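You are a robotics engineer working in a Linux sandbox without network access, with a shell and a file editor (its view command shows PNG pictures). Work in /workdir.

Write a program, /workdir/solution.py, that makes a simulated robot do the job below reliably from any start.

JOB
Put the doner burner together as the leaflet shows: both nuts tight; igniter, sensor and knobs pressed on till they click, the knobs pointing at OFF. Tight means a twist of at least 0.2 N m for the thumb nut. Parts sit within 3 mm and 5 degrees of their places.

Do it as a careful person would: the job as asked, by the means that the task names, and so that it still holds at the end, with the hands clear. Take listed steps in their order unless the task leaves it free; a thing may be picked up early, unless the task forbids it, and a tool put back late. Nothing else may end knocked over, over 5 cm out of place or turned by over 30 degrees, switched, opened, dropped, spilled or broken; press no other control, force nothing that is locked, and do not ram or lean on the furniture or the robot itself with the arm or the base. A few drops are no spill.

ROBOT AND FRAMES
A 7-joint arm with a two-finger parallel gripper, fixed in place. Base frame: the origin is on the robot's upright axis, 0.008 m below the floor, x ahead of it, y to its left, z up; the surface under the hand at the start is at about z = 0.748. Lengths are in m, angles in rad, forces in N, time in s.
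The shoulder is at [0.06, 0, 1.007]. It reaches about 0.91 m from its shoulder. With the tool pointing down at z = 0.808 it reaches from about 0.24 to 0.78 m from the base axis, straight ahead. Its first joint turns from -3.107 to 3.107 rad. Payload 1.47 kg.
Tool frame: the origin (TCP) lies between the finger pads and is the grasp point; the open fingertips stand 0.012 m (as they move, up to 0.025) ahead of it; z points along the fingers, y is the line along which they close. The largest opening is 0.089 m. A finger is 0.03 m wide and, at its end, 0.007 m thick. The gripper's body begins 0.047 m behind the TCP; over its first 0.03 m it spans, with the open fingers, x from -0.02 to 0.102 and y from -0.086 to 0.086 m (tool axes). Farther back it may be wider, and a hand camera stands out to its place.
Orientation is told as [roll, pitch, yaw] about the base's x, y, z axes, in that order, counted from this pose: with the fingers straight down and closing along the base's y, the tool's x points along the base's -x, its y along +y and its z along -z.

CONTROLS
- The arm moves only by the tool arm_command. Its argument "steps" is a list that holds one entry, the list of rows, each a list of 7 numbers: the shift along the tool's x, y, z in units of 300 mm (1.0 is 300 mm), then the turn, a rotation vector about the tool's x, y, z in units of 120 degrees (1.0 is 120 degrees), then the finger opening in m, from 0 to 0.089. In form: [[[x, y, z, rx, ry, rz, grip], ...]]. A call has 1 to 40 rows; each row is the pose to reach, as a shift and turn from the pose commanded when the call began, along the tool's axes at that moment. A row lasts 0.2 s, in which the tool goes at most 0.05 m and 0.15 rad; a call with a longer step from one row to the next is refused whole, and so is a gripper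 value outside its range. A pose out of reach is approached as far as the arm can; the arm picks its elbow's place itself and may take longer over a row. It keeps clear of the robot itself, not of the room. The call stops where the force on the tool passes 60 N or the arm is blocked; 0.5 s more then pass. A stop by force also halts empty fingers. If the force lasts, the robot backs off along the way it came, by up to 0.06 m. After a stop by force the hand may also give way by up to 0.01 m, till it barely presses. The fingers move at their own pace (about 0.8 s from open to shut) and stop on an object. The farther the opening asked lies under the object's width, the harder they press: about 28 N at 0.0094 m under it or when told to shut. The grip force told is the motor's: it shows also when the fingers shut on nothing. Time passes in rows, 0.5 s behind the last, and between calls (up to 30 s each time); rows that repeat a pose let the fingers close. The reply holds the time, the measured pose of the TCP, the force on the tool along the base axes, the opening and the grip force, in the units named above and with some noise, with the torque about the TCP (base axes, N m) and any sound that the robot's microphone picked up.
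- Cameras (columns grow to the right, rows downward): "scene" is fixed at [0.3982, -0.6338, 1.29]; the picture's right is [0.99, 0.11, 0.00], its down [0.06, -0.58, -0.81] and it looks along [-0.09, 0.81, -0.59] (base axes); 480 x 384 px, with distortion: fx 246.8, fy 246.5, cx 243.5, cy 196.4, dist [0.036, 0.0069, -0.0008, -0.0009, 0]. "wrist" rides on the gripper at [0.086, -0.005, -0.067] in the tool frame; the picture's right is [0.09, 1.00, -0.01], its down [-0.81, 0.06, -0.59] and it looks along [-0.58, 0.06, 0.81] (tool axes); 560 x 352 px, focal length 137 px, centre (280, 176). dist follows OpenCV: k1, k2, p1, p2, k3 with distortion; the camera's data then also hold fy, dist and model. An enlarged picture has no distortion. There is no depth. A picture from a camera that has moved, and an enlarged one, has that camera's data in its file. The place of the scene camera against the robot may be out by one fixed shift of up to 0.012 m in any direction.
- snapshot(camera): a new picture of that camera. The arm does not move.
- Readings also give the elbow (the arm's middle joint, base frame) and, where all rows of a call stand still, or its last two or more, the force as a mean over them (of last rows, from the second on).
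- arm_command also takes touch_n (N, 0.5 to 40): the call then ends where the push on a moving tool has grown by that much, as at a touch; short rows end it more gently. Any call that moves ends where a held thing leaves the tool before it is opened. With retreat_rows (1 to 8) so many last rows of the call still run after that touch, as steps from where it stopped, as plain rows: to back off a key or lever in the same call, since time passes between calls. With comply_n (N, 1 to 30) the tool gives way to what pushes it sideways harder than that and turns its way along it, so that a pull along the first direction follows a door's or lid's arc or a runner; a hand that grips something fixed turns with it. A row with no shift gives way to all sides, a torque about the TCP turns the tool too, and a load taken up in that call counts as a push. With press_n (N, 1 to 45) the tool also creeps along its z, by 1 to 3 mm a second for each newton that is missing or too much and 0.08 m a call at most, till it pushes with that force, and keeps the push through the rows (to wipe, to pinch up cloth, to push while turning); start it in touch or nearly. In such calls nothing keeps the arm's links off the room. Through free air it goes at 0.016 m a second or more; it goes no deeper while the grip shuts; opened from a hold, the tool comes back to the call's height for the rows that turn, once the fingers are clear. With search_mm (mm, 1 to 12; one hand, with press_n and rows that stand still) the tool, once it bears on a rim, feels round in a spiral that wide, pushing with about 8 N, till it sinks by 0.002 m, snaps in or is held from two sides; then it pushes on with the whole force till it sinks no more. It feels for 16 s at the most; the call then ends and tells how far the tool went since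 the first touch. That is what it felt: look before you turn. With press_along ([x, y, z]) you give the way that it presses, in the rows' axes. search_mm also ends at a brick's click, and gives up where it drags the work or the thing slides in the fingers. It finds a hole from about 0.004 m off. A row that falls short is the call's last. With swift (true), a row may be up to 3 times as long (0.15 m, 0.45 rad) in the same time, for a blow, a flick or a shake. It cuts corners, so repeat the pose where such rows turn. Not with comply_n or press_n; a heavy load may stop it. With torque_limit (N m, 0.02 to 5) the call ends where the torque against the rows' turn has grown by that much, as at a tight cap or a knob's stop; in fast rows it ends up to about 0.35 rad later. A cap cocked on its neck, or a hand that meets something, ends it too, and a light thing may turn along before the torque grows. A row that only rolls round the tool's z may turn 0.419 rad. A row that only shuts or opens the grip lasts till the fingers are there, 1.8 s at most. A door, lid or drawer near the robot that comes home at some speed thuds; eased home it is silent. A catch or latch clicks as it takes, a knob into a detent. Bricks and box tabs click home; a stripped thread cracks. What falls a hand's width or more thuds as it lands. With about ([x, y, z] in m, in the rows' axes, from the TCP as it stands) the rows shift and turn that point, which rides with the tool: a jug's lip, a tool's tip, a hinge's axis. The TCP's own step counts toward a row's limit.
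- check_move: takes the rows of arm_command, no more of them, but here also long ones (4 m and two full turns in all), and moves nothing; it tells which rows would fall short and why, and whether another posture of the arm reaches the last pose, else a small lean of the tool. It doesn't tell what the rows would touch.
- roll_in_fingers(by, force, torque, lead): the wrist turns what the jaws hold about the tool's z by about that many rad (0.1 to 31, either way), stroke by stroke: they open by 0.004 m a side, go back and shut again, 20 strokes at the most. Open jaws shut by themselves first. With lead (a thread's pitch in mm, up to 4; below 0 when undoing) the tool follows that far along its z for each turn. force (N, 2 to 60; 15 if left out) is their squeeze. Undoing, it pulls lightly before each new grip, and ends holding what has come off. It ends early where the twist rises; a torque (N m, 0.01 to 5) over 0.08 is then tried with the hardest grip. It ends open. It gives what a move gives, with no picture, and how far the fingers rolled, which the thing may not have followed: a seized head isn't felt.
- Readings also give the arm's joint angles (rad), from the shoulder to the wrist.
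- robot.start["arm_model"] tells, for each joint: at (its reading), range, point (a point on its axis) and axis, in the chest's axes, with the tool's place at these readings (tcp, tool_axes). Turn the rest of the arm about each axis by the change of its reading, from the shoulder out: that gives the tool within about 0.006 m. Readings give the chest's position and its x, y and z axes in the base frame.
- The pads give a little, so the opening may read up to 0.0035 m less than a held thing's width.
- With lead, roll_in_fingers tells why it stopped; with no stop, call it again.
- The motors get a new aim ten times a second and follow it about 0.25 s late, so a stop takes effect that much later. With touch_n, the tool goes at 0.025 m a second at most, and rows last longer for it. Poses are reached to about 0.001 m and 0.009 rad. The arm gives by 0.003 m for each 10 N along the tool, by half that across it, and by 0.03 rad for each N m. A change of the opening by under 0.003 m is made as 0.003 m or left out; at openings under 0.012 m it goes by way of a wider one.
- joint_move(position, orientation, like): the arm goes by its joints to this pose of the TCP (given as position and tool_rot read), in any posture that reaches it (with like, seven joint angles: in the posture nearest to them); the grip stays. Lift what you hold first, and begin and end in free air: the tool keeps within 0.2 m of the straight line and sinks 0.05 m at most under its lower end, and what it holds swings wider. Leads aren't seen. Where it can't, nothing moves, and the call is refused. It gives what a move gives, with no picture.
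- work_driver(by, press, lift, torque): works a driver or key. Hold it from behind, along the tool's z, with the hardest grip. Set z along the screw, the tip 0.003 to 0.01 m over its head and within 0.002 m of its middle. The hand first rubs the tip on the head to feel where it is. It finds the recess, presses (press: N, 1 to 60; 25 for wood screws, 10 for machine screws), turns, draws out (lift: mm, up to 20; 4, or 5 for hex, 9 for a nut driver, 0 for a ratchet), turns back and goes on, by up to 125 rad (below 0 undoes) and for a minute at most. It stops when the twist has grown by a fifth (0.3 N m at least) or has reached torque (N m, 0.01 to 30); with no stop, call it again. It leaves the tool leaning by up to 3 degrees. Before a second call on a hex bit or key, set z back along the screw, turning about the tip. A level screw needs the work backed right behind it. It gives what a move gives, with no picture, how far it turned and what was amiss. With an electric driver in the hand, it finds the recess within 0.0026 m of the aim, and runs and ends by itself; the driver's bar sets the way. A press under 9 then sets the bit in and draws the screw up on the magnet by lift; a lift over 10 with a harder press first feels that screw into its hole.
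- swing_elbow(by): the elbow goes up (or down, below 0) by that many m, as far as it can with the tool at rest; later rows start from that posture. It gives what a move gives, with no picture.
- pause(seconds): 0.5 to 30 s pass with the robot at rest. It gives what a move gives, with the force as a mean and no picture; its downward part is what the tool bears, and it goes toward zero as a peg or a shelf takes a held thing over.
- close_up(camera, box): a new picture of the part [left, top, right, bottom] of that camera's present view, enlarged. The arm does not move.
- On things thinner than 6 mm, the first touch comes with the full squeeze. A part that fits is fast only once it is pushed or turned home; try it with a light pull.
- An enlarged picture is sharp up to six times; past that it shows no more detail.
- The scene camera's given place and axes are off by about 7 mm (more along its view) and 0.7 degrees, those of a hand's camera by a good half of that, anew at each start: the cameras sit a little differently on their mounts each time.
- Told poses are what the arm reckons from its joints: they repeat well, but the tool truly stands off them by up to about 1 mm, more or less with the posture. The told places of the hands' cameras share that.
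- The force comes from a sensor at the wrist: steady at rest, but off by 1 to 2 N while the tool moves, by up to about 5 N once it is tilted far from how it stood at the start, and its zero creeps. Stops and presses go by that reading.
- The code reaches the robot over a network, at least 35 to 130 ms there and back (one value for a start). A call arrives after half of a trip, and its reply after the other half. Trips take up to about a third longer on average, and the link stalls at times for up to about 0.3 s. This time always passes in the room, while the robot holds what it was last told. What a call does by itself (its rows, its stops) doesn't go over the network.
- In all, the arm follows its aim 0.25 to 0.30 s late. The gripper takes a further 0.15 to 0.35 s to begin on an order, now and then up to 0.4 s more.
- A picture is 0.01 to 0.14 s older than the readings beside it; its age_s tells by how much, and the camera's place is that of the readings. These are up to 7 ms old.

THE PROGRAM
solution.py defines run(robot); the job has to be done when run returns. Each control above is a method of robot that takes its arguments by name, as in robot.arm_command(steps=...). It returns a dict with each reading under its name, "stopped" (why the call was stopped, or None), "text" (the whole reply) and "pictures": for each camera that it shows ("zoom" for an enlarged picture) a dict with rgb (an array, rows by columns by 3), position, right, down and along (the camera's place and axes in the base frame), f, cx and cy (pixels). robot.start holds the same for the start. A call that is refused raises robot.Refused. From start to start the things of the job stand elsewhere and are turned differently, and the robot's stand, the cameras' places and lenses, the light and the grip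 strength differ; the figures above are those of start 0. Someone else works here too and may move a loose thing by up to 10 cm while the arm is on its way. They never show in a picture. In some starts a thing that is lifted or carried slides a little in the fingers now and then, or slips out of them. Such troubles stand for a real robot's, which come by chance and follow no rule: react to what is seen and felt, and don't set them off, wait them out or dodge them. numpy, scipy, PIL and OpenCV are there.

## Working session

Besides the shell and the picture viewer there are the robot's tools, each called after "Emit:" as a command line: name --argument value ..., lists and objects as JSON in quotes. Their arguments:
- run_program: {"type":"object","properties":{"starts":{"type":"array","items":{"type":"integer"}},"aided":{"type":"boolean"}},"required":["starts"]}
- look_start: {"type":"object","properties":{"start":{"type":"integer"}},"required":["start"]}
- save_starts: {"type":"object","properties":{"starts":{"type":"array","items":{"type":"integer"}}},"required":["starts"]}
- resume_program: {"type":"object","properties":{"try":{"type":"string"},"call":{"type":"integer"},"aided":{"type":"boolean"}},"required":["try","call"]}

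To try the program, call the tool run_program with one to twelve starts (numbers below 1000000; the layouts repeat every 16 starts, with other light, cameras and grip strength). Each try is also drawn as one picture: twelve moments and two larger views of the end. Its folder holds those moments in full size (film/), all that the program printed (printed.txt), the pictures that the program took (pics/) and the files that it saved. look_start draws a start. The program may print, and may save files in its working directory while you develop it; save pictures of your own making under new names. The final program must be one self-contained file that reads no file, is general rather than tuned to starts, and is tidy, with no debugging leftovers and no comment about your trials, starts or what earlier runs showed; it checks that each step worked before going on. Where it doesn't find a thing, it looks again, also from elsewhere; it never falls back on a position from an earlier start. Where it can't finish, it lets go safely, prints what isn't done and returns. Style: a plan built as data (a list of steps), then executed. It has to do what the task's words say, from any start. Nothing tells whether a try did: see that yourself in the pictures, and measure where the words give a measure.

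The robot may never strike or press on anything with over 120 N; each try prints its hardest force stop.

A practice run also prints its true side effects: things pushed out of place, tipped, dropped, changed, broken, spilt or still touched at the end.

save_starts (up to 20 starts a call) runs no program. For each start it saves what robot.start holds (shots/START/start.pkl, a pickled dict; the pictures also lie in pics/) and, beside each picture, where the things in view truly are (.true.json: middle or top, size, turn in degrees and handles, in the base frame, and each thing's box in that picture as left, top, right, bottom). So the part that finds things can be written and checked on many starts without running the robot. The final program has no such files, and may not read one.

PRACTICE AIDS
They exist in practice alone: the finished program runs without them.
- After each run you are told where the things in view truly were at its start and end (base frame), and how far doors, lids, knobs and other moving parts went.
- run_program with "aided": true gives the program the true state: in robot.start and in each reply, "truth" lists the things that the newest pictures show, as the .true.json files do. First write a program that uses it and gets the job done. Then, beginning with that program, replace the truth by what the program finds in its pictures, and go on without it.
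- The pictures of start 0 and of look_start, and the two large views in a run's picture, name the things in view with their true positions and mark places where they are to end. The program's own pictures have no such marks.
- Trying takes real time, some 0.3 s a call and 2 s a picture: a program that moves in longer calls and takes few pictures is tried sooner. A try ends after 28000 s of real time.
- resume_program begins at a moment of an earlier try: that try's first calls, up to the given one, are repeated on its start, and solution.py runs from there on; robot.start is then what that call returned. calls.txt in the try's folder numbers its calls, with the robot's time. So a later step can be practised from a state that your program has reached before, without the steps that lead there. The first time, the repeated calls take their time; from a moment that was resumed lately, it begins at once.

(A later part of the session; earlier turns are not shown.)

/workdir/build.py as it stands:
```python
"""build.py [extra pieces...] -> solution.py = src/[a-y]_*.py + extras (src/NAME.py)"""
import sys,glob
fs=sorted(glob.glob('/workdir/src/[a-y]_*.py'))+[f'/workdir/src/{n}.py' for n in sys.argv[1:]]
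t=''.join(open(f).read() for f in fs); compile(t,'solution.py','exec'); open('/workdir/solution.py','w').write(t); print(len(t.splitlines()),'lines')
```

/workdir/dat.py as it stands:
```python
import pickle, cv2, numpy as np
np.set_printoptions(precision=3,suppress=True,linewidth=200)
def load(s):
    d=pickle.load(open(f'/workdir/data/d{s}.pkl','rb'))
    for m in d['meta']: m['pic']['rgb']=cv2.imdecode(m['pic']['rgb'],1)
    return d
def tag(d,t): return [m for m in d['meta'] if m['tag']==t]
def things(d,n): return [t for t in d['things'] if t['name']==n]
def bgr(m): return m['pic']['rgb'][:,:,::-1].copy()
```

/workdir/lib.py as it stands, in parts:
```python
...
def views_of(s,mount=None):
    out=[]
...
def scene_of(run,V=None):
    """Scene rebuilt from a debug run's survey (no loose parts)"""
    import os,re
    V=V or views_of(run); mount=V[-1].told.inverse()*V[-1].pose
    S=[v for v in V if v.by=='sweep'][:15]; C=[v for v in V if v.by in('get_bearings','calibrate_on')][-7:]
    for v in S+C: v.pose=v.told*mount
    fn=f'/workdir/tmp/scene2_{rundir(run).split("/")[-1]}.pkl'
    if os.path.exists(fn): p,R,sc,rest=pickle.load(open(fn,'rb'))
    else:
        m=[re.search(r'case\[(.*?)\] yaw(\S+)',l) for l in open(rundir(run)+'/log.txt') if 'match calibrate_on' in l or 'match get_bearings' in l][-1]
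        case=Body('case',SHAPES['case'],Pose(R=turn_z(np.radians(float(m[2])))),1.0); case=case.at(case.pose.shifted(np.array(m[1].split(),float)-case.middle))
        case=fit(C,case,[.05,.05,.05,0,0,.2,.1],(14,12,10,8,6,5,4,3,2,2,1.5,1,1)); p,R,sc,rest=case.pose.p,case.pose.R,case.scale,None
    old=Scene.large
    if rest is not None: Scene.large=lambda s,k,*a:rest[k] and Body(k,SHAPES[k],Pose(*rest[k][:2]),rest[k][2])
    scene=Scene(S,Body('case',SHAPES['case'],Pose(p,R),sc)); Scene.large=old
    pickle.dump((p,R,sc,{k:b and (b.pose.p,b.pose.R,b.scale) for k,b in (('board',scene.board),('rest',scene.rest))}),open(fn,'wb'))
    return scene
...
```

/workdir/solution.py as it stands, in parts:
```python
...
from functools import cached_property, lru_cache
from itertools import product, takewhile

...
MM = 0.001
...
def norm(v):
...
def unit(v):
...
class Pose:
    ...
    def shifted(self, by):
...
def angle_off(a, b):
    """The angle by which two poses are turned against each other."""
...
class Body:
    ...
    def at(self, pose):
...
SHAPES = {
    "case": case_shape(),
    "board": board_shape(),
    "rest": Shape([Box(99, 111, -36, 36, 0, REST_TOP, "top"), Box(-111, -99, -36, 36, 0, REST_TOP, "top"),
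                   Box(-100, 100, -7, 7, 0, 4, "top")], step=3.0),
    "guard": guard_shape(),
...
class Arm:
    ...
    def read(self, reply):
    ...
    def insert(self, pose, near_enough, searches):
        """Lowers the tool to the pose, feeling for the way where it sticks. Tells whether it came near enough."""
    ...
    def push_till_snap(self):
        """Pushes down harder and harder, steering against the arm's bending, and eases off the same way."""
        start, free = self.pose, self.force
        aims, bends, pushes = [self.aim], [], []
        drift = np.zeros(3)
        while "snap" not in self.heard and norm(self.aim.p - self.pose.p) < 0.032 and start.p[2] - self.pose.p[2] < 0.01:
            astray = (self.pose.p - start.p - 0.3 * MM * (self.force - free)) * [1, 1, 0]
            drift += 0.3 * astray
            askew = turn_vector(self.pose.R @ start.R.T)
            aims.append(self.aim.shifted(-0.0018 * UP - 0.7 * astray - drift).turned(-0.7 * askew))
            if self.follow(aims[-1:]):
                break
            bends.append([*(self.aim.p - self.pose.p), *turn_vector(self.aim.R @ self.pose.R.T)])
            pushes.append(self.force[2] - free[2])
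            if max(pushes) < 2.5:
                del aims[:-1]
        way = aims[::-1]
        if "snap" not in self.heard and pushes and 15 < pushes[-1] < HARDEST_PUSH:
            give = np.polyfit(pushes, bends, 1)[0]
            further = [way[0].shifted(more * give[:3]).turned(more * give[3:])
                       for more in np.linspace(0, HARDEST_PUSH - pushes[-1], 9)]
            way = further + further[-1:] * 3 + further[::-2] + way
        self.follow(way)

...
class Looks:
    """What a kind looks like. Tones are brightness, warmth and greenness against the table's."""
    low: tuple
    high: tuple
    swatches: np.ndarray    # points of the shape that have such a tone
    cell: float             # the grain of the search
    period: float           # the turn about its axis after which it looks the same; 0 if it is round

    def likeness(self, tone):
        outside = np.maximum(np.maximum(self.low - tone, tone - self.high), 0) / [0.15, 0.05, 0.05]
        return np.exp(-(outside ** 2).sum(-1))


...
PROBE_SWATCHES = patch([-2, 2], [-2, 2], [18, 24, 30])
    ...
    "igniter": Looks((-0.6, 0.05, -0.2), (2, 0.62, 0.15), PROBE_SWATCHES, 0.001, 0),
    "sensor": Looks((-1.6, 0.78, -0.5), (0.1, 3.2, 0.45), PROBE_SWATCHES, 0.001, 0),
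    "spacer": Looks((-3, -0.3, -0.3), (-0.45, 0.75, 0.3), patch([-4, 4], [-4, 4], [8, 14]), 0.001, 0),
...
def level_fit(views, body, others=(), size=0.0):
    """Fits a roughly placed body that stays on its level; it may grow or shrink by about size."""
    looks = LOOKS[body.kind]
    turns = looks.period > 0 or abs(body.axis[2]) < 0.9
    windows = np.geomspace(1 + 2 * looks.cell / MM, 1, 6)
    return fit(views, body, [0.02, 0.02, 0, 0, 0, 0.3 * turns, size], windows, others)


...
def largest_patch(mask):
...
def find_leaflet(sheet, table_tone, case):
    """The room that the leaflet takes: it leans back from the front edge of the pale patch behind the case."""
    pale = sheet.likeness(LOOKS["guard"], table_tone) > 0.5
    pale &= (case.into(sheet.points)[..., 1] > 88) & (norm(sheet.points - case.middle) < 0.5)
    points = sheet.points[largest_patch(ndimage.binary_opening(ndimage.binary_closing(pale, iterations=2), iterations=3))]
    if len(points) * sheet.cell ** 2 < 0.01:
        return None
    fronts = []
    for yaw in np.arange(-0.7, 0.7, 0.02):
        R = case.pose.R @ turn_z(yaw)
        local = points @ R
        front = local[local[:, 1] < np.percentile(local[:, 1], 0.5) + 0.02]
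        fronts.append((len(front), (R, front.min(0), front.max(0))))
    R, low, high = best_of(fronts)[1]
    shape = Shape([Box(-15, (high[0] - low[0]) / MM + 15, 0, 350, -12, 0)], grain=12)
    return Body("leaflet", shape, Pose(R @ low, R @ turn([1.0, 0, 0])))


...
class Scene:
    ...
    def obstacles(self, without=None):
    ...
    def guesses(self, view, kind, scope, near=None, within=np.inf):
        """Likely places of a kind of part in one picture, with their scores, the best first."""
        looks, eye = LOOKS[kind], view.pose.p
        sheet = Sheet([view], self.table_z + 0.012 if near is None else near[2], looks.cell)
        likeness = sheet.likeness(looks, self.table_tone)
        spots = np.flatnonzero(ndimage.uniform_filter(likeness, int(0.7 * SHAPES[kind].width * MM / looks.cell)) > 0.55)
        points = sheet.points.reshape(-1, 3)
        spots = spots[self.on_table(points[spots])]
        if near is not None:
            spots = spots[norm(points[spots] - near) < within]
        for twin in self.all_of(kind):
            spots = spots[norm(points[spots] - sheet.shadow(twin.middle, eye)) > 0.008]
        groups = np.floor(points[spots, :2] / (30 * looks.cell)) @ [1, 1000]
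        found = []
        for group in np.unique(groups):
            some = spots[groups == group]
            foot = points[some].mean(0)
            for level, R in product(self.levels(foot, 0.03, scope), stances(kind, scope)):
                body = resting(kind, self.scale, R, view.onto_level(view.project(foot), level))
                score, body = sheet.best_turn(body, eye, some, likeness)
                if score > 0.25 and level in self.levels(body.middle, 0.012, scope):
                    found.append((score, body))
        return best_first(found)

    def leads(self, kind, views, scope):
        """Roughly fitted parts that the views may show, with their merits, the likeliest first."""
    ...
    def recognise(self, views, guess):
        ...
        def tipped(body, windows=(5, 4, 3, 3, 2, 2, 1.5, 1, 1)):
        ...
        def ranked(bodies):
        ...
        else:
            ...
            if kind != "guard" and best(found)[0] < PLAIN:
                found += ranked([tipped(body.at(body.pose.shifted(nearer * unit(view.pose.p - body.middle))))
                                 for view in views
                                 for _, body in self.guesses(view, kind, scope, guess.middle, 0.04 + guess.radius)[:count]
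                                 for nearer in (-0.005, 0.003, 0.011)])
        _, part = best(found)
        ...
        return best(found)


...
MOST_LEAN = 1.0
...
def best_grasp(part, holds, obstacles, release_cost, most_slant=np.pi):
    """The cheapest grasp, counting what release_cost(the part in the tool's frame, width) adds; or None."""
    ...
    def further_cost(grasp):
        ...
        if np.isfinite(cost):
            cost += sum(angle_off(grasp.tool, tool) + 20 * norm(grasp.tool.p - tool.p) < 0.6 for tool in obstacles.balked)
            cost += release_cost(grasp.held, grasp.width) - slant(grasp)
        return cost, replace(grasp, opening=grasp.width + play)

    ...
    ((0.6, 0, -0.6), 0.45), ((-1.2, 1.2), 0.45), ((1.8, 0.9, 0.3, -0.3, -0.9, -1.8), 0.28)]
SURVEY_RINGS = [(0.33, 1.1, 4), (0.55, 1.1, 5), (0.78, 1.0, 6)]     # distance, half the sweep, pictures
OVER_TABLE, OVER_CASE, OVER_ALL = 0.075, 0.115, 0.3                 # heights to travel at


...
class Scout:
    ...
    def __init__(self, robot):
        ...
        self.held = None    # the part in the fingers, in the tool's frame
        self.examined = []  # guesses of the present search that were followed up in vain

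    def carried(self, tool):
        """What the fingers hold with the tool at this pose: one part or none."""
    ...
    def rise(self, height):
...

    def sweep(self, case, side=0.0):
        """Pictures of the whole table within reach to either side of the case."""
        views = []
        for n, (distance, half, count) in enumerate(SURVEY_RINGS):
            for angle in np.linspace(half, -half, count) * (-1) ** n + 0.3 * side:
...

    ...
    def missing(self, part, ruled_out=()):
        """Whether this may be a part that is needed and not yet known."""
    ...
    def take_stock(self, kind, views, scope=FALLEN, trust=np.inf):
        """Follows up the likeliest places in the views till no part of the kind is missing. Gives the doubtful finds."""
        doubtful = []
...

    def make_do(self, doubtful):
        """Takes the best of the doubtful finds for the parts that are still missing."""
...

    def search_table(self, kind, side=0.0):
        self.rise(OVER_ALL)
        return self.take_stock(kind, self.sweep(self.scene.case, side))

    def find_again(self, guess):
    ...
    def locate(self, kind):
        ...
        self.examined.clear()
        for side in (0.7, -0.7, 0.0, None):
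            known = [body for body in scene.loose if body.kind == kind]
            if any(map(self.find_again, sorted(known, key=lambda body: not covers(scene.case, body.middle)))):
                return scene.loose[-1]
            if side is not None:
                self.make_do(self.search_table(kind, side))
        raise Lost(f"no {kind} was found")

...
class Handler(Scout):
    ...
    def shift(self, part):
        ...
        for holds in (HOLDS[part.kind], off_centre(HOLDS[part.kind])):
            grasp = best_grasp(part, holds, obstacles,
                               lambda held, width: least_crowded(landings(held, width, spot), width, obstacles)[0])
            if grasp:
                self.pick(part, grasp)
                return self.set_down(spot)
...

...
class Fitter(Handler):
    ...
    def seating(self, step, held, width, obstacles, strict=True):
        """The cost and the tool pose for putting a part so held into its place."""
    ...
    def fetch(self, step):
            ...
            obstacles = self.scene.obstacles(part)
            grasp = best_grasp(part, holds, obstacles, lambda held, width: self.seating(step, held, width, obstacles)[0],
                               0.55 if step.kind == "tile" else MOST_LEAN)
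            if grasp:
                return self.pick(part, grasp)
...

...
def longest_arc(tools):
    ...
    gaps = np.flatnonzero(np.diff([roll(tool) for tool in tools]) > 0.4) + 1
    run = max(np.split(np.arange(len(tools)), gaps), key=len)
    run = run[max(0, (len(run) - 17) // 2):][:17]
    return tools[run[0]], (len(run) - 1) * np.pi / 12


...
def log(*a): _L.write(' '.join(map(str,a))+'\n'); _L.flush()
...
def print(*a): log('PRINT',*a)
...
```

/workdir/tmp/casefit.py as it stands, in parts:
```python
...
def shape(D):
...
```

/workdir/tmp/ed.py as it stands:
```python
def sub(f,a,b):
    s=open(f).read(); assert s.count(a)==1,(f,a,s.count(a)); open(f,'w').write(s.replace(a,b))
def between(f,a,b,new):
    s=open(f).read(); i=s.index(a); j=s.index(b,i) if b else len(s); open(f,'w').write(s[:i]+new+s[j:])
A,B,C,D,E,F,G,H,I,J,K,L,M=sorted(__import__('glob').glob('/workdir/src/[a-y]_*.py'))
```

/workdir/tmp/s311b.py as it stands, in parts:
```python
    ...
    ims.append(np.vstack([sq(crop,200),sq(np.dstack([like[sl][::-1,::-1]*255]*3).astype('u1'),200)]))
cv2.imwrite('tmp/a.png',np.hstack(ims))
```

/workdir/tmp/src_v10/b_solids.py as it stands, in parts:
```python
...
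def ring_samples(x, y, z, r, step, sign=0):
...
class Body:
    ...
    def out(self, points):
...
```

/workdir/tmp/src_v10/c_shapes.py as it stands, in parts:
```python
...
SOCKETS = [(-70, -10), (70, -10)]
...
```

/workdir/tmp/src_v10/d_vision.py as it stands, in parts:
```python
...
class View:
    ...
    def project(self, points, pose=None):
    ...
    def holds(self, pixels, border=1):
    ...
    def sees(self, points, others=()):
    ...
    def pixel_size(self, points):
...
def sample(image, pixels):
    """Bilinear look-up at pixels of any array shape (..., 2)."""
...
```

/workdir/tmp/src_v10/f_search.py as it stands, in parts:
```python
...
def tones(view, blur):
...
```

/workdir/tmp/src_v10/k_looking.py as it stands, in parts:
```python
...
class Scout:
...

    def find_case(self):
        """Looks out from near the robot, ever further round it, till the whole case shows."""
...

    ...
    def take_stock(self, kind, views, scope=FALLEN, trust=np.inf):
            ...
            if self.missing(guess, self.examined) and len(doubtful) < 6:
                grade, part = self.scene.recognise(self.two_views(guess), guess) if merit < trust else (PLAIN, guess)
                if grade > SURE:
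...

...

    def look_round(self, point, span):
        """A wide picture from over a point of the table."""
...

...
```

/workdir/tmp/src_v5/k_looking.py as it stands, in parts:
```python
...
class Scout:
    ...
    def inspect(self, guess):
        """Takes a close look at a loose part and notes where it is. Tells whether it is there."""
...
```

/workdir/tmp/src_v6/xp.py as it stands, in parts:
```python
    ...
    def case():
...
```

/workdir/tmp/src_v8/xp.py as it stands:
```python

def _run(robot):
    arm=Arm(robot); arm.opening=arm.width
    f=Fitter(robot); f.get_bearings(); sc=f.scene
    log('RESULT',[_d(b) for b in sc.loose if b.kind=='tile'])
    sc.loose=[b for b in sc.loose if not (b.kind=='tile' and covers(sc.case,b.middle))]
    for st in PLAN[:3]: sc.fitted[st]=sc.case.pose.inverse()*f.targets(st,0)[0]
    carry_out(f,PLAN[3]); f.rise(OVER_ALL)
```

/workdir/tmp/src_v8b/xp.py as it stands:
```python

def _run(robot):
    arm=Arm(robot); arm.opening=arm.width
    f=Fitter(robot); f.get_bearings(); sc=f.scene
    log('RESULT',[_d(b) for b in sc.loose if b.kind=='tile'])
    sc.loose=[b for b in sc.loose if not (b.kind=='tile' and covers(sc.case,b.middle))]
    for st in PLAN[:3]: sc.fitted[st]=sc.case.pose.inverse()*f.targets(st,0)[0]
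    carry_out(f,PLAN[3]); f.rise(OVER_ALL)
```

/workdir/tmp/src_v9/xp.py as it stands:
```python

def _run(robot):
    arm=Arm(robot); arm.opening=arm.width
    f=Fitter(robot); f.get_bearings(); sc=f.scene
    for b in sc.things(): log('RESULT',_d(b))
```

```bash
cd /workdir && python3 - <<'EOF'
exec(open('/workdir/tmp/ed.py').read())
sub(A,"from itertools import product, takewhile","from itertools import cycle, product, takewhile")
# sensor fill
sub(F,"""    period: float           # the turn about its axis after which it looks the same; 0 if it is round
""","""    period: float           # the turn about its axis after which it looks the same; 0 if it is round
    fill: float = 0.55      # the share of it that has such a tone at the least; less where it glints
""")
sub(F,"""(0.1, 3.2, 0.45), PROBE_SWATCHES, 0.001, 0),""","""(0.1, 3.2, 0.45), PROBE_SWATCHES, 0.001, 0, 0.25),""")
sub(H,"""        spots = np.flatnonzero(ndimage.uniform_filter(likeness, int(0.7 * SHAPES[kind].width * MM / looks.cell)) > 0.55)
""","""        fill = ndimage.uniform_filter(likeness, int(0.7 * SHAPES[kind].width * MM / looks.cell))
        spots = np.flatnonzero(fill > looks.fill)
""")
# sweeps from changing sides
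sub(K,"""SURVEY_RINGS = [(0.33, 1.1, 4), (0.55, 1.1, 5), (0.78, 1.0, 6)]     # distance, half the sweep, pictures
""","""SURVEY_RINGS = [(0.33, 1.1, 4), (0.55, 1.1, 5), (0.78, 1.0, 6)]     # distance, half the sweep, pictures
SURVEY_SIDES = (0.0, 0.7, -0.7)                                     # the hand's turn, from sweep to sweep
""")
sub(K,"""        self.examined = []  # guesses of the present search that were followed up in vain
""","""        self.examined = []  # guesses of the present search that were followed up in vain
        self.sides = cycle(SURVEY_SIDES)
""")
sub(K,'''    def sweep(self, case, side=0.0):
        """Pictures of the whole table within reach to either side of the case."""
        views = []
''','''    def sweep(self, case):
        """Pictures of the whole table within reach round the case, taken from other places than the last time."""
        views, side = [], next(self.sides)
''')
sub(K,"""    def search_table(self, kind, side=0.0):
        self.rise(OVER_ALL)
        return self.take_stock(kind, self.sweep(self.scene.case, side))
""","""    def search_table(self, kind):
        self.rise(OVER_ALL)
        return self.take_stock(kind, self.sweep(self.scene.case))
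""")
sub(K,"""        for side in (0.7, -0.7, 0.0, None):
""","""        for sweeps in range(len(SURVEY_SIDES) + 1):
            if sweeps:
                self.make_do(self.search_table(kind))
""")
sub(K,"""            if side is not None:
                self.make_do(self.search_table(kind, side))
""","")
# long lines, shadowed name
sub(E,'''        while "snap" not in self.heard and norm(self.aim.p - self.pose.p) < 0.032 and start.p[2] - self.pose.p[2] < 0.01:
''','''        while ("snap" not in self.heard and norm(self.aim.p - self.pose.p) < 0.032
               and start.p[2] - self.pose.p[2] < 0.01):
''')
sub(F,"""    points = sheet.points[largest_patch(ndimage.binary_opening(ndimage.binary_closing(pale, iterations=2), iterations=3))]
""","""    pale = ndimage.binary_opening(ndimage.binary_closing(pale, iterations=2), iterations=3)
    points = sheet.points[largest_patch(pale)]
""")
sub(F,"    turns = looks.period > 0","    may_turn = looks.period > 0")
sub(F,"0.3 * turns, size]","0.3 * may_turn, size]")
sub(H,"""                found += ranked([tipped(body.at(body.pose.shifted(nearer * unit(view.pose.p - body.middle))))
                                 for view in views
                                 for _, body in self.guesses(view, kind, scope, guess.middle, 0.04 + guess.radius)[:count]
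""","""                within = 0.04 + guess.radius
                found += ranked([tipped(body.at(body.pose.shifted(nearer * unit(view.pose.p - body.middle))))
                                 for view in views
                                 for _, body in self.guesses(view, kind, scope, guess.middle, within)[:count]
""")
sub(I,"""            cost += sum(angle_off(grasp.tool, tool) + 20 * norm(grasp.tool.p - tool.p) < 0.6 for tool in obstacles.balked)
""","""            cost += sum(angle_off(grasp.tool, tool) + 20 * norm(grasp.tool.p - tool.p) < 0.6
                        for tool in obstacles.balked)
""")
sub(K,'''"""Follows up the likeliest places in the views till no part of the kind is missing. Gives the doubtful finds."""''','''"""Follows up the likeliest places in the views till no such part is missing. Gives the doubtful finds."""''')
sub(L,"""            grasp = best_grasp(part, holds, obstacles, lambda held, width: self.seating(step, held, width, obstacles)[0],
                               0.55 if step.kind == "tile" else MOST_LEAN)
""","""            grasp = best_grasp(part, holds, obstacles,
                               lambda held, width: self.seating(step, held, width, obstacles)[0],
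                               most_slant=0.55 if step.kind == "tile" else MOST_LEAN)
""")
EOF
python3 build.py && awk 'length>120{print FNR": "length}' solution.py; python3 tmp/s311.py
cat > tmp/unused.py <<'E'
import ast,re,collections
src=open('/workdir/solution.py').read(); t=ast.parse(src)
words=collections.Counter(re.findall(r'[A-Za-z_]\w*',re.sub(r'""".*?"""|#[^\n]*','',src,flags=re.S)))
defs=set()
for n in ast.walk(t):
    if isinstance(n,(ast.FunctionDef,ast.ClassDef)): defs.add(n.name)
    elif isinstance(n,ast.Name) and isinstance(n.ctx,ast.Store): defs.add(n.id)
    elif isinstance(n,ast.Attribute) and isinstance(n.ctx,ast.Store): defs.add(n.attr)
    elif isinstance(n,ast.alias): defs.add(n.asname or n.name)
loads={n.id for n in ast.walk(t) if isinstance(n,ast.Name) and isinstance(n.ctx,ast.Load)}|{n.attr for n in ast.walk(t) if isinstance(n,ast.Attribute) and isinstance(n.ctx,ast.Load)}
print('never loaded:',sorted(defs-loads))
top={n.name for n in t.body if isinstance(n,(ast.FunctionDef,ast.ClassDef))}
for f in ast.walk(t):
    if isinstance(f,ast.FunctionDef):
        L={n.id for n in ast.walk(f) if isinstance(n,ast.Name) and isinstance(n.ctx,ast.Load)}
        S={n.id for n in ast.walk(f) if isinstance(n,ast.Name) and isinstance(n.ctx,ast.Store)}|{a.arg for a in f.args.args}
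        if S-L-{'_','self'}: print(f.name,'unused',S-L-{'_','self'})
        if S&top: print(f.name,'shadows',S&top)
import builtins
allS=defs|{a.arg for f in ast.walk(t) if isinstance(f,(ast.FunctionDef,ast.Lambda)) for a in f.args.args+[x for x in (f.args.vararg,f.args.kwarg) if x]}
print('undefined',{n.id for n in ast.walk(t) if isinstance(n,ast.Name)}-allS-set(dir(builtins)))
E
python3 tmp/unused.py
```

```text
2102 lines
board [ 0.619 -0.175  0.758] tone [ 0.    -0.232  0.006] table z 0.7470746077234762
30 px [327.217 287.605] tone [ 0.213  0.695 -0.097] like 0.03 inland [0.235] match 0.68 [(0.31, array([ 0.714, -0.215,  0.778])), (0.31, array([ 0.712, -0.215,  0.77 ]))]
107 px [327.956 285.011] tone [ 0.091  0.715 -0.136] like 0.18 inland [0.235] match 0.65 [(0.34, array([ 0.71 , -0.215,  0.77 ])), (0.32, array([ 0.712, -0.215,  0.778]))]
131 px [328.246 284.926] tone [ 0.182  0.733 -0.114] like 0.31 inland [0.235] match 0.70 [(0.31, array([ 0.711, -0.215,  0.77 ])), (0.31, array([ 0.714, -0.215,  0.778]))]
155 px [327.423 286.206] tone [ 0.107  0.722 -0.14 ] like 0.26 inland [0.235] match 0.71 [(0.36, array([ 0.711, -0.215,  0.77 ])), (0.36, array([ 0.713, -0.215,  0.778]))]
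173 px [115.343 212.14 ] tone [-0.226  0.822 -0.148] like 1.00 inland [0.239] match 0.75 [(0.49, array([ 0.713, -0.216,  0.778])), (0.48, array([ 0.712, -0.214,  0.77 ])), (0.32, array([ 0.712, -0.211,  0.77 ]))]
never loaded: ['_', '__mul__', 'click', 'screw']
guard_shape shadows {'side'}
longest_arc shadows {'run'}
contour unused {'step', 'eye'}
contour shadows {'side'}
visible_edges shadows {'side'}
__init__ shadows {'off_centre'}
viewpoint shadows {'side'}
sweep shadows {'side'}
calibrate_on shadows {'side'}
viewpoints shadows {'side'}
undefined {'trouble', 'reason'}
```

```bash
cd /workdir && python3 - <<'EOF'
exec(open('/workdir/tmp/ed.py').read())
import re
s=open(I).read(); s=re.sub(r'(?<![A-Za-z_])side\(', 'flank(', s); open(I,'w').write(s)
s=open(F).read(); s=s.replace('off_centre','least_offset'); open(F,'w').write(s)
sub(L,"""    run = max(np.split(np.arange(len(tools)), gaps), key=len)
    run = run[max(0, (len(run) - 17) // 2):][:17]
    return tools[run[0]], (len(run) - 1) * np.pi / 12
""","""    arc = max(np.split(np.arange(len(tools)), gaps), key=len)
    arc = arc[max(0, (len(arc) - 17) // 2):][:17]
    return tools[arc[0]], (len(arc) - 1) * np.pi / 12
""")
EOF
python3 build.py && awk 'length>120{print FNR": "length}' solution.py; python3 tmp/unused.py; grep -n "flank" solution.py
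cat > tmp/sens.py <<'E'
import sys,re; sys.path.insert(0,'/workdir')
from lib import *
np.set_printoptions(precision=3,suppress=True,linewidth=200)
for d in sys.argv[1:]:
    run=d.split('/')[-1]; V=views_of(run); sc=scene_of(run,V); S=[v for v in V if v.by=='sweep'][:15]
    L=open(d+'/log.txt').read()
    true=[np.array(m[0].split(),float) for m in re.findall(r'RECOG inspect.*-> sensor\[(.*?)\] \S+ \S+ (\S+)',L) if float(m[1])>0.8][0]
    t=time.time(); leads=sc.leads('sensor',S,1)
    print(run,'%.1fs'%(time.time()-t),len(leads),[('%.2f'%s+('*' if norm((b.middle-true)[:2])<0.01 else '')) for s,b in leads[:8]],flush=True)
E
(python3 tmp/sens.py runs/044_start30[0-5] > tmp/o1.txt 2>&1 &) ; python3 tmp/sens.py runs/044_start30[6-9] runs/044_start31[01]; sleep 5; cat tmp/o1.txt
```

```text
2102 lines
never loaded: ['_', '__mul__', 'click', 'run', 'screw']
contour unused {'step', 'eye'}
undefined {'reason', 'trouble'}
931:        middle, *flanks = sample(image, view.project(body.out(strips)))[..., 0].mean(1)
932:        return middle - max(flanks)
1308:def flank(low, high, half=12):
1314:    "tile": [Hold(45, turns(2), flank(6, 13), 5.3), Hold(45, turns(2), flank(3, 12)),
1315:             Hold(65, turns(2, np.pi / 2), flank(3, 12)),
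1316:             Hold(78.5, np.radians([50, -50, 130, -130]), flank(3, 12, 6), cost=0.5)],
1320:    "guard": [Hold(56, turns(2), flank(-2 - 3 * abs(n), 8), -4 - 3 * abs(n), 0.2 * abs(n), bank=0.15 * n)
1323:    "knob": [Hold(12, turns(2, np.pi / 2), flank(15, 27), 13.5), round_hold(38, 3, 11), *end_holds(28)],
044_start306 6.1s 25 ['0.54*', '0.46*', '0.37', '0.26', '0.15', '0.14', '0.14', '0.11']
044_start307 4.9s 10 ['0.37*', '0.33', '0.17', '0.14', '0.12', '0.10', '0.10', '0.09']
044_start308 8.6s 25 ['0.48*', '0.32*', '0.28', '0.27*', '0.21', '0.21', '0.20', '0.19']
044_start309 7.3s 5 ['0.43*', '0.37', '0.23', '0.11', '0.08']
044_start310 6.3s 19 ['0.48*', '0.25', '0.21', '0.16', '0.13', '0.12', '0.11*', '0.11']
044_start311 4.6s 6 ['0.22*', '0.21*', '0.19', '0.18', '0.14', '0.12']
044_start300 5.6s 6 ['0.41*', '0.24', '0.18', '0.18', '0.13*', '0.10']
044_start301 5.4s 6 ['0.49*', '0.46*', '0.17', '0.14', '0.09', '0.05']
044_start302 4.3s 9 ['0.51*', '0.23*', '0.18', '0.17*', '0.16', '0.14*', '0.13', '0.10']
044_start303 7.3s 16 ['0.57*', '0.57', '0.54*', '0.48*', '0.40*', '0.37*', '0.19', '0.17']
044_start304 5.0s 5 ['0.49*', '0.40*', '0.21', '0.13', '0.10']
044_start305 5.4s 6 ['0.39*', '0.30', '0.14', '0.12', '0.07', '0.06']
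```

```bash
cd /workdir && cat > tmp/leaf.py <<'E'
import sys,re; sys.path.insert(0,'/workdir')
from lib import *
ims=[]
for d in sys.argv[1:]:
    run=d.split('/')[-1]; V=views_of(run); sc=scene_of(run,V); S=[v for v in V if v.by in('sweep','find_case','calibrate_on','two_views','look_round')]
    lf=sc.leaflet
    if lf is None: print(run,'none'); continue
    w=lf.shape.solids[0].high[0]
    xs=np.linspace(0,w-15,370); ys=np.linspace(270,0,290)
    P=lf.out(np.stack([*np.meshgrid(xs,ys),np.zeros((290,370))],-1))
    best=max(S,key=lambda v:v.sees(P[::10,::10].reshape(-1,3)).mean()**3/np.median(v.pixel_size(P[::10,::10]))*abs(unit(v.pose.p-P[145,185])@lf.axis))
    im=sample(best.rgb,best.project(P))[:,:,::-1]; im=np.clip(im*200/np.percentile(im,80),0,255).astype('u1').copy()
    cv2.putText(im,run[4:],(4,14),0,0.5,(0,0,255)); ims.append(im)
while len(ims)%4: ims.append(ims[0]*0)
cv2.imwrite('tmp/a.png',np.vstack([np.hstack(ims[i:i+4]) for i in range(0,len(ims),4)]))
E
python3 tmp/leaf.py runs/044_start3*
```

```text
(no output)
```

View /workdir/tmp/a.png

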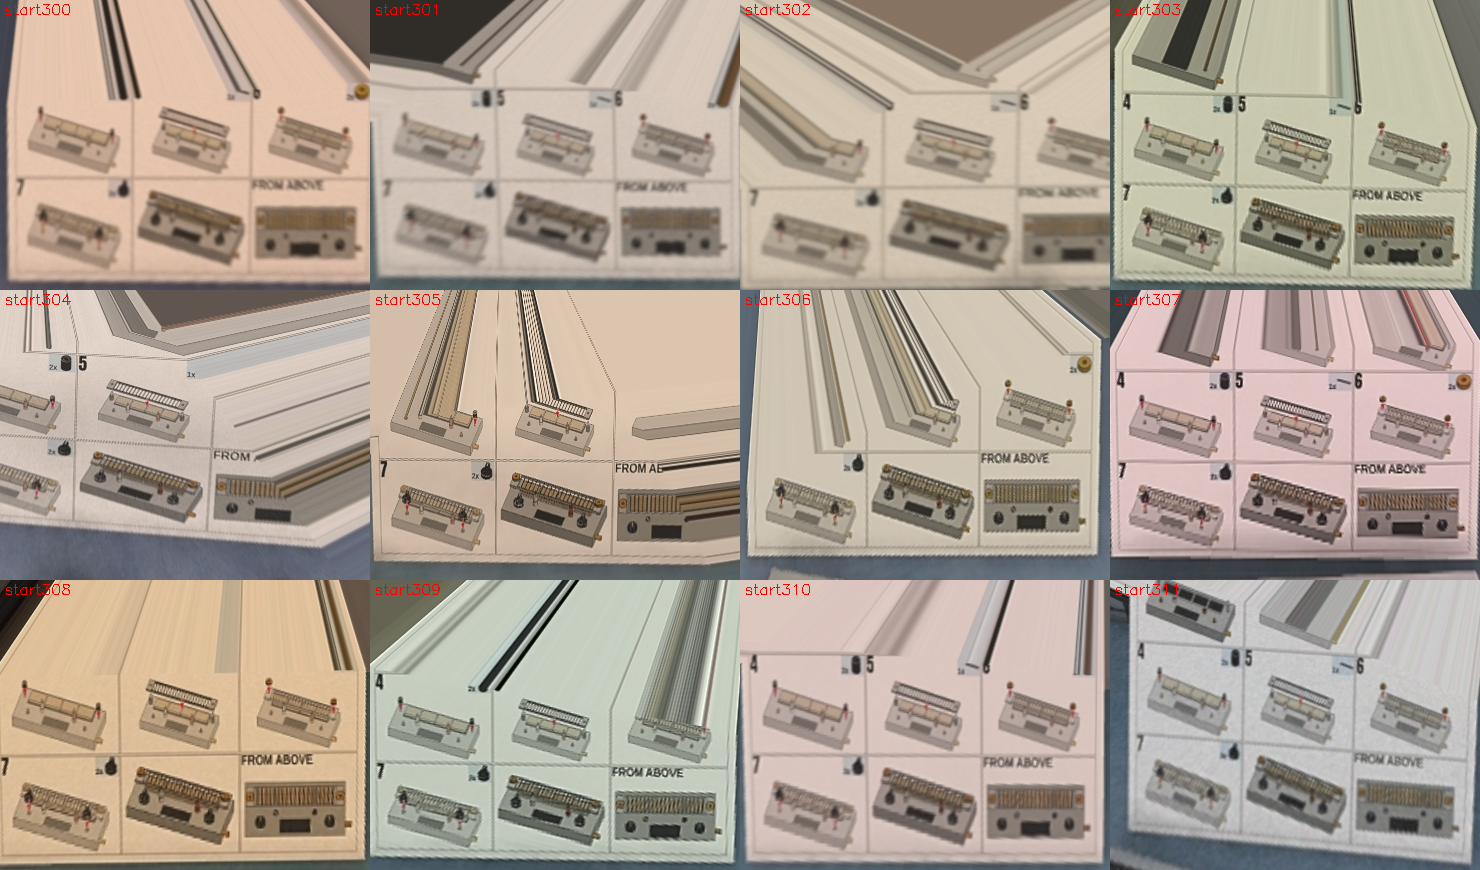

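```bash
cd /workdir && ls runs | sed 's/_start.*//' | uniq -c | head -20 | tr '\n' ' '; ls runs/001_start*/pics | head -30; ls tmp | grep -i leaf; cat tmp/xp.sh; cat src/xp.py | head -40
```

```text
      1 002       1 003       1 004       1 005       8 007       8 008       1 009       1 010       1 011       1 012       2 013       1 014       1 015       8 016       1 017       1 018       1 019       1 020       2 021       1 022 leaf.py
#!/bin/sh
# experiment: body of run(robot) on stdin, with arm defined
cd /workdir; { echo; echo "def _run(robot):"; echo "    arm=Arm(robot); arm.opening=arm.width"; sed 's/^/    /'; } > src/xp.py; python3 build.py dbg xp

def _run(robot):
    arm=Arm(robot); arm.opening=arm.width
    f=Fitter(robot); f.arm.grip(WIDE_OPEN); f.arm.unfold()
    OUTLOOKS[0]=(OUTLOOKS[0][0],0.33)
    case=f.find_case(); V=f.sweep(case); sc=f.scene=Scene(V,case)
    for st in PLAN[:5]: sc.fitted[st]=sc.case.pose.inverse()*f.targets(st,st.home)[0]
    for kind in ("guard","knob","spacer","nut"): f.make_do(f.take_stock(kind,V,LAID_OUT,trust=0.62))
    sc.loose.insert(0,resting('sensor',sc.scale,np.eye(3),np.array([0.5745,-0.3245,sc.table_z+0.008])))
    carry_out(f,PLAN[5]); f.rise(OVER_ALL)ls: cannot access 'runs/001_start*/pics': No such file or directory
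```

```bash
cd /workdir && ls; ls runs/002_start*/ runs/002_start*/pics | head -40; ls shots | tr '\n' ' '; ls shots/1 shots/1/pics; find . -iname "*leaf*" | head; du -sh runs; df -h . | tail -1
```

```text
build.py
ctx
dat.py
data
lib.py
ll
mont.py
pics
runs
shots
sm
solution.py
src
start0
tmp
runs/002_start0/:
pics

runs/002_start0/pics:
000_scene.json
000_scene.png
000_wrist.json
000_wrist.png
0 1 10 11 12 125 13 14 141 15 157 16 17 173 189 19 2 200 201 202 203 204 205 206 207 208 209 210 221 237 253 269 3 32 4 5 6 7 8 9 shots/1:
pics
start.pkl

shots/1/pics:
000_scene.json
000_scene.png
000_scene.true.json
000_wrist.json
000_wrist.png
000_wrist.true.json
./tmp/leaf.py
11G	runs
/dev/vda        252G   13G   69G  16% /
```

```bash
cd /workdir; ls data pics | head -60; cat dat.py
```

```text
data:
d0.pkl
d1.pkl
d10.pkl
d11.pkl
d12.pkl
d13.pkl
d14.pkl
d15.pkl
d2.pkl
d3.pkl
d4.pkl
d5.pkl
d6.pkl
d7.pkl
d8.pkl
d9.pkl

pics:
g1.png
import pickle, cv2, numpy as np
np.set_printoptions(precision=3,suppress=True,linewidth=200)
def load(s):
    d=pickle.load(open(f'/workdir/data/d{s}.pkl','rb'))
    for m in d['meta']: m['pic']['rgb']=cv2.imdecode(m['pic']['rgb'],1)
    return d
def tag(d,t): return [m for m in d['meta'] if m['tag']==t]
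def things(d,n): return [t for t in d['things'] if t['name']==n]
def bgr(m): return m['pic']['rgb'][:,:,::-1].copy()
```

```bash
cd /workdir && python3 - <<'E'
from dat import *
ims=[]
for s in range(16):
    L=tag(load(s),'leaflet'); print(s,len(L),end='; ')
    im=bgr(L[-1]) if L else np.zeros((352,560,3),'u1'); im=np.clip(im*210./np.percentile(im,92),0,255).astype('u1'); cv2.putText(im,str(s),(6,24),0,0.8,(0,0,255),2); ims.append(cv2.resize(im,None,fx=0.85,fy=0.85,interpolation=cv2.INTER_AREA))
cv2.imwrite('tmp/a.png',np.vstack([np.hstack(ims[i:i+4]) for i in range(0,16,4)]))
E
```

```text
0 0; 1 0; 2 0; 3 1; 4 0; 5 0; 6 0; 7 0; 8 0; 9 0; 10 0; 11 0; 12 0; 13 0; 14 0; 15 0; <stdin>:5: RuntimeWarning: invalid value encountered in divide
<stdin>:5: RuntimeWarning: invalid value encountered in cast
Traceback (most recent call last):
  File "<stdin>", line 6, in <module>
ValueError: all the input array dimensions except for the concatenation axis must match exactly, but along dimension 0, the array at index 0 has size 299 and the array at index 3 has size 326
```

View /workdir/tmp/a.png

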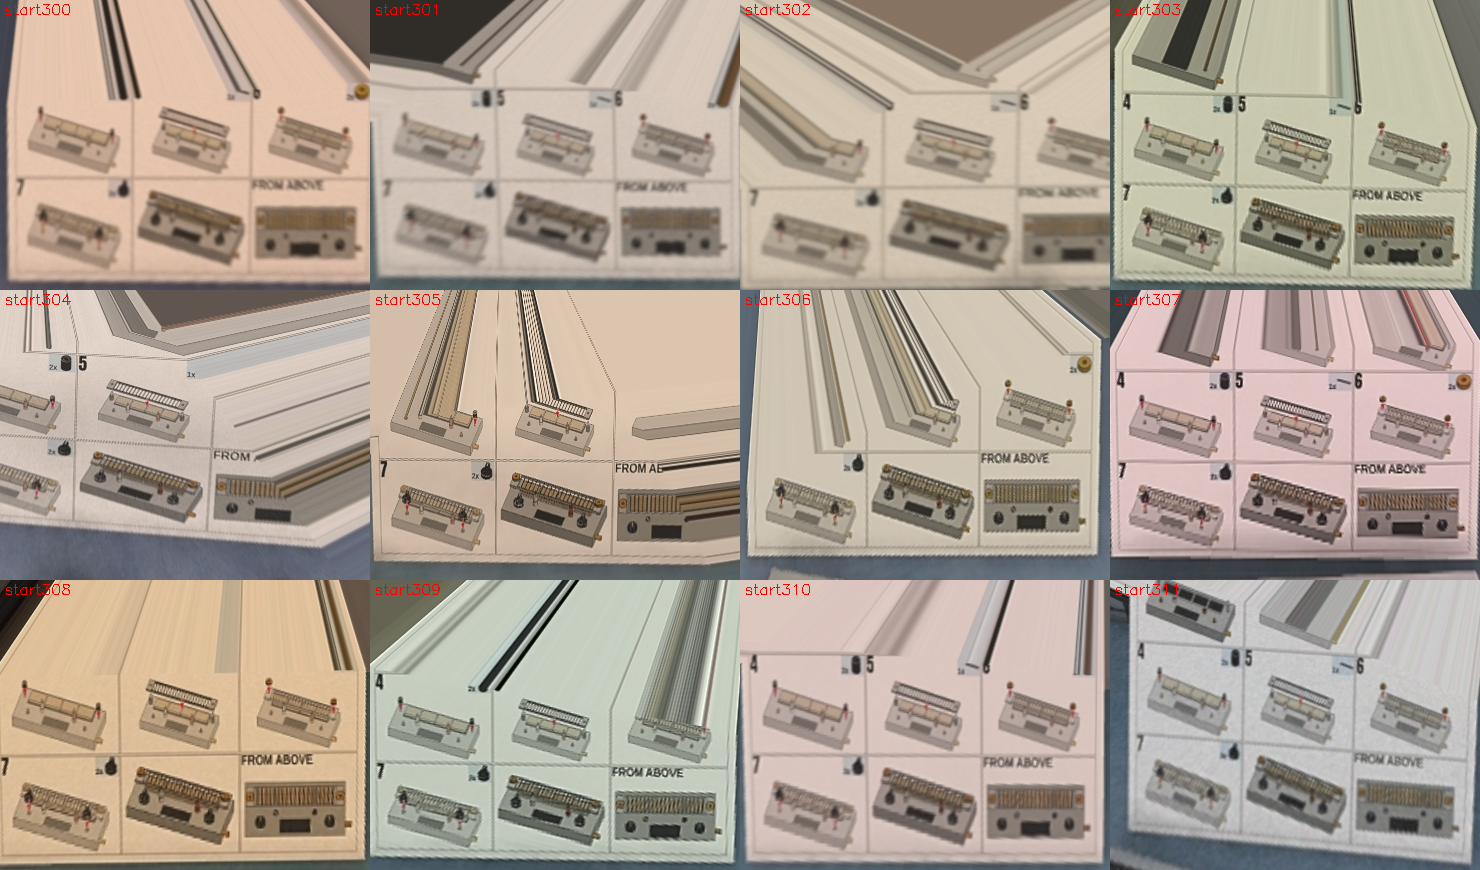

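```bash
cd /workdir && cat > tmp/leaf.py <<'E'
import sys,re; sys.path.insert(0,'/workdir')
from lib import *
ims=[]
for d in sys.argv[1:]:
    run=d.split('/')[-1]; V=views_of(run); sc=scene_of(run,V); S=[v for v in V if v.by in('sweep','find_case','calibrate_on','get_bearings','two_views','look_round')]
    C=[v for v in V if v.by in('calibrate_on','get_bearings')][-6:]
    warm=[np.median([sample(tones(v,0.6),v.project(sc.case.out(ring_samples(*s,14,5.7,2)[:,:3])))[:,1] for v in C]) for s in SOCKETS]
    print(run,'warmth -x %.2f +x %.2f'%tuple(warm))
    lf=sc.leaflet
    if lf is None: print(run,'none'); continue
    w=lf.shape.solids[0].high[0]
    xs=np.linspace(0,w-15,480); ys=np.linspace(300,160,170)
    P=lf.out(np.stack([*np.meshgrid(xs,ys),np.zeros((170,480))],-1))
    best=max(S,key=lambda v:v.sees(P[::10,::10].reshape(-1,3)).mean()**3/np.median(v.pixel_size(P[::10,::10]))*abs(unit(v.pose.p-P[85,240])@lf.axis))
    im=sample(best.rgb,best.project(P))[:,:,::-1]*best.holds(best.project(P))[...,None]; im=np.clip(im*200/(1+np.percentile(im,90)),0,255).astype('u1').copy()
    cv2.putText(im,run[4:],(4,14),0,0.5,(0,0,255)); ims.append(im)
while len(ims)%3: ims.append(ims[0]*0)
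cv2.imwrite('tmp/b.png',np.vstack([np.hstack(ims[i:i+3]) for i in range(0,len(ims),3)]))
E
python3 tmp/leaf.py runs/044_start3* runs/038_start12[0-3]
```

```text
044_start300 warmth -x 0.25 +x 1.33
044_start301 warmth -x 0.13 +x 0.95
044_start302 warmth -x 0.16 +x 1.19
044_start303 warmth -x 0.08 +x 0.76
044_start304 warmth -x 0.09 +x 0.67
044_start305 warmth -x 0.13 +x 1.07
044_start306 warmth -x 0.12 +x 0.61
044_start307 warmth -x 0.11 +x 0.93
044_start308 warmth -x 0.27 +x 1.44
044_start309 warmth -x 0.02 +x 0.70
044_start310 warmth -x 0.11 +x 0.95
044_start311 warmth -x -0.02 +x 0.64
038_start120 warmth -x 0.03 +x 0.67
038_start121 warmth -x 0.14 +x 0.84
038_start122 warmth -x 0.14 +x 1.01
038_start123 warmth -x -0.04 +x 0.83
```

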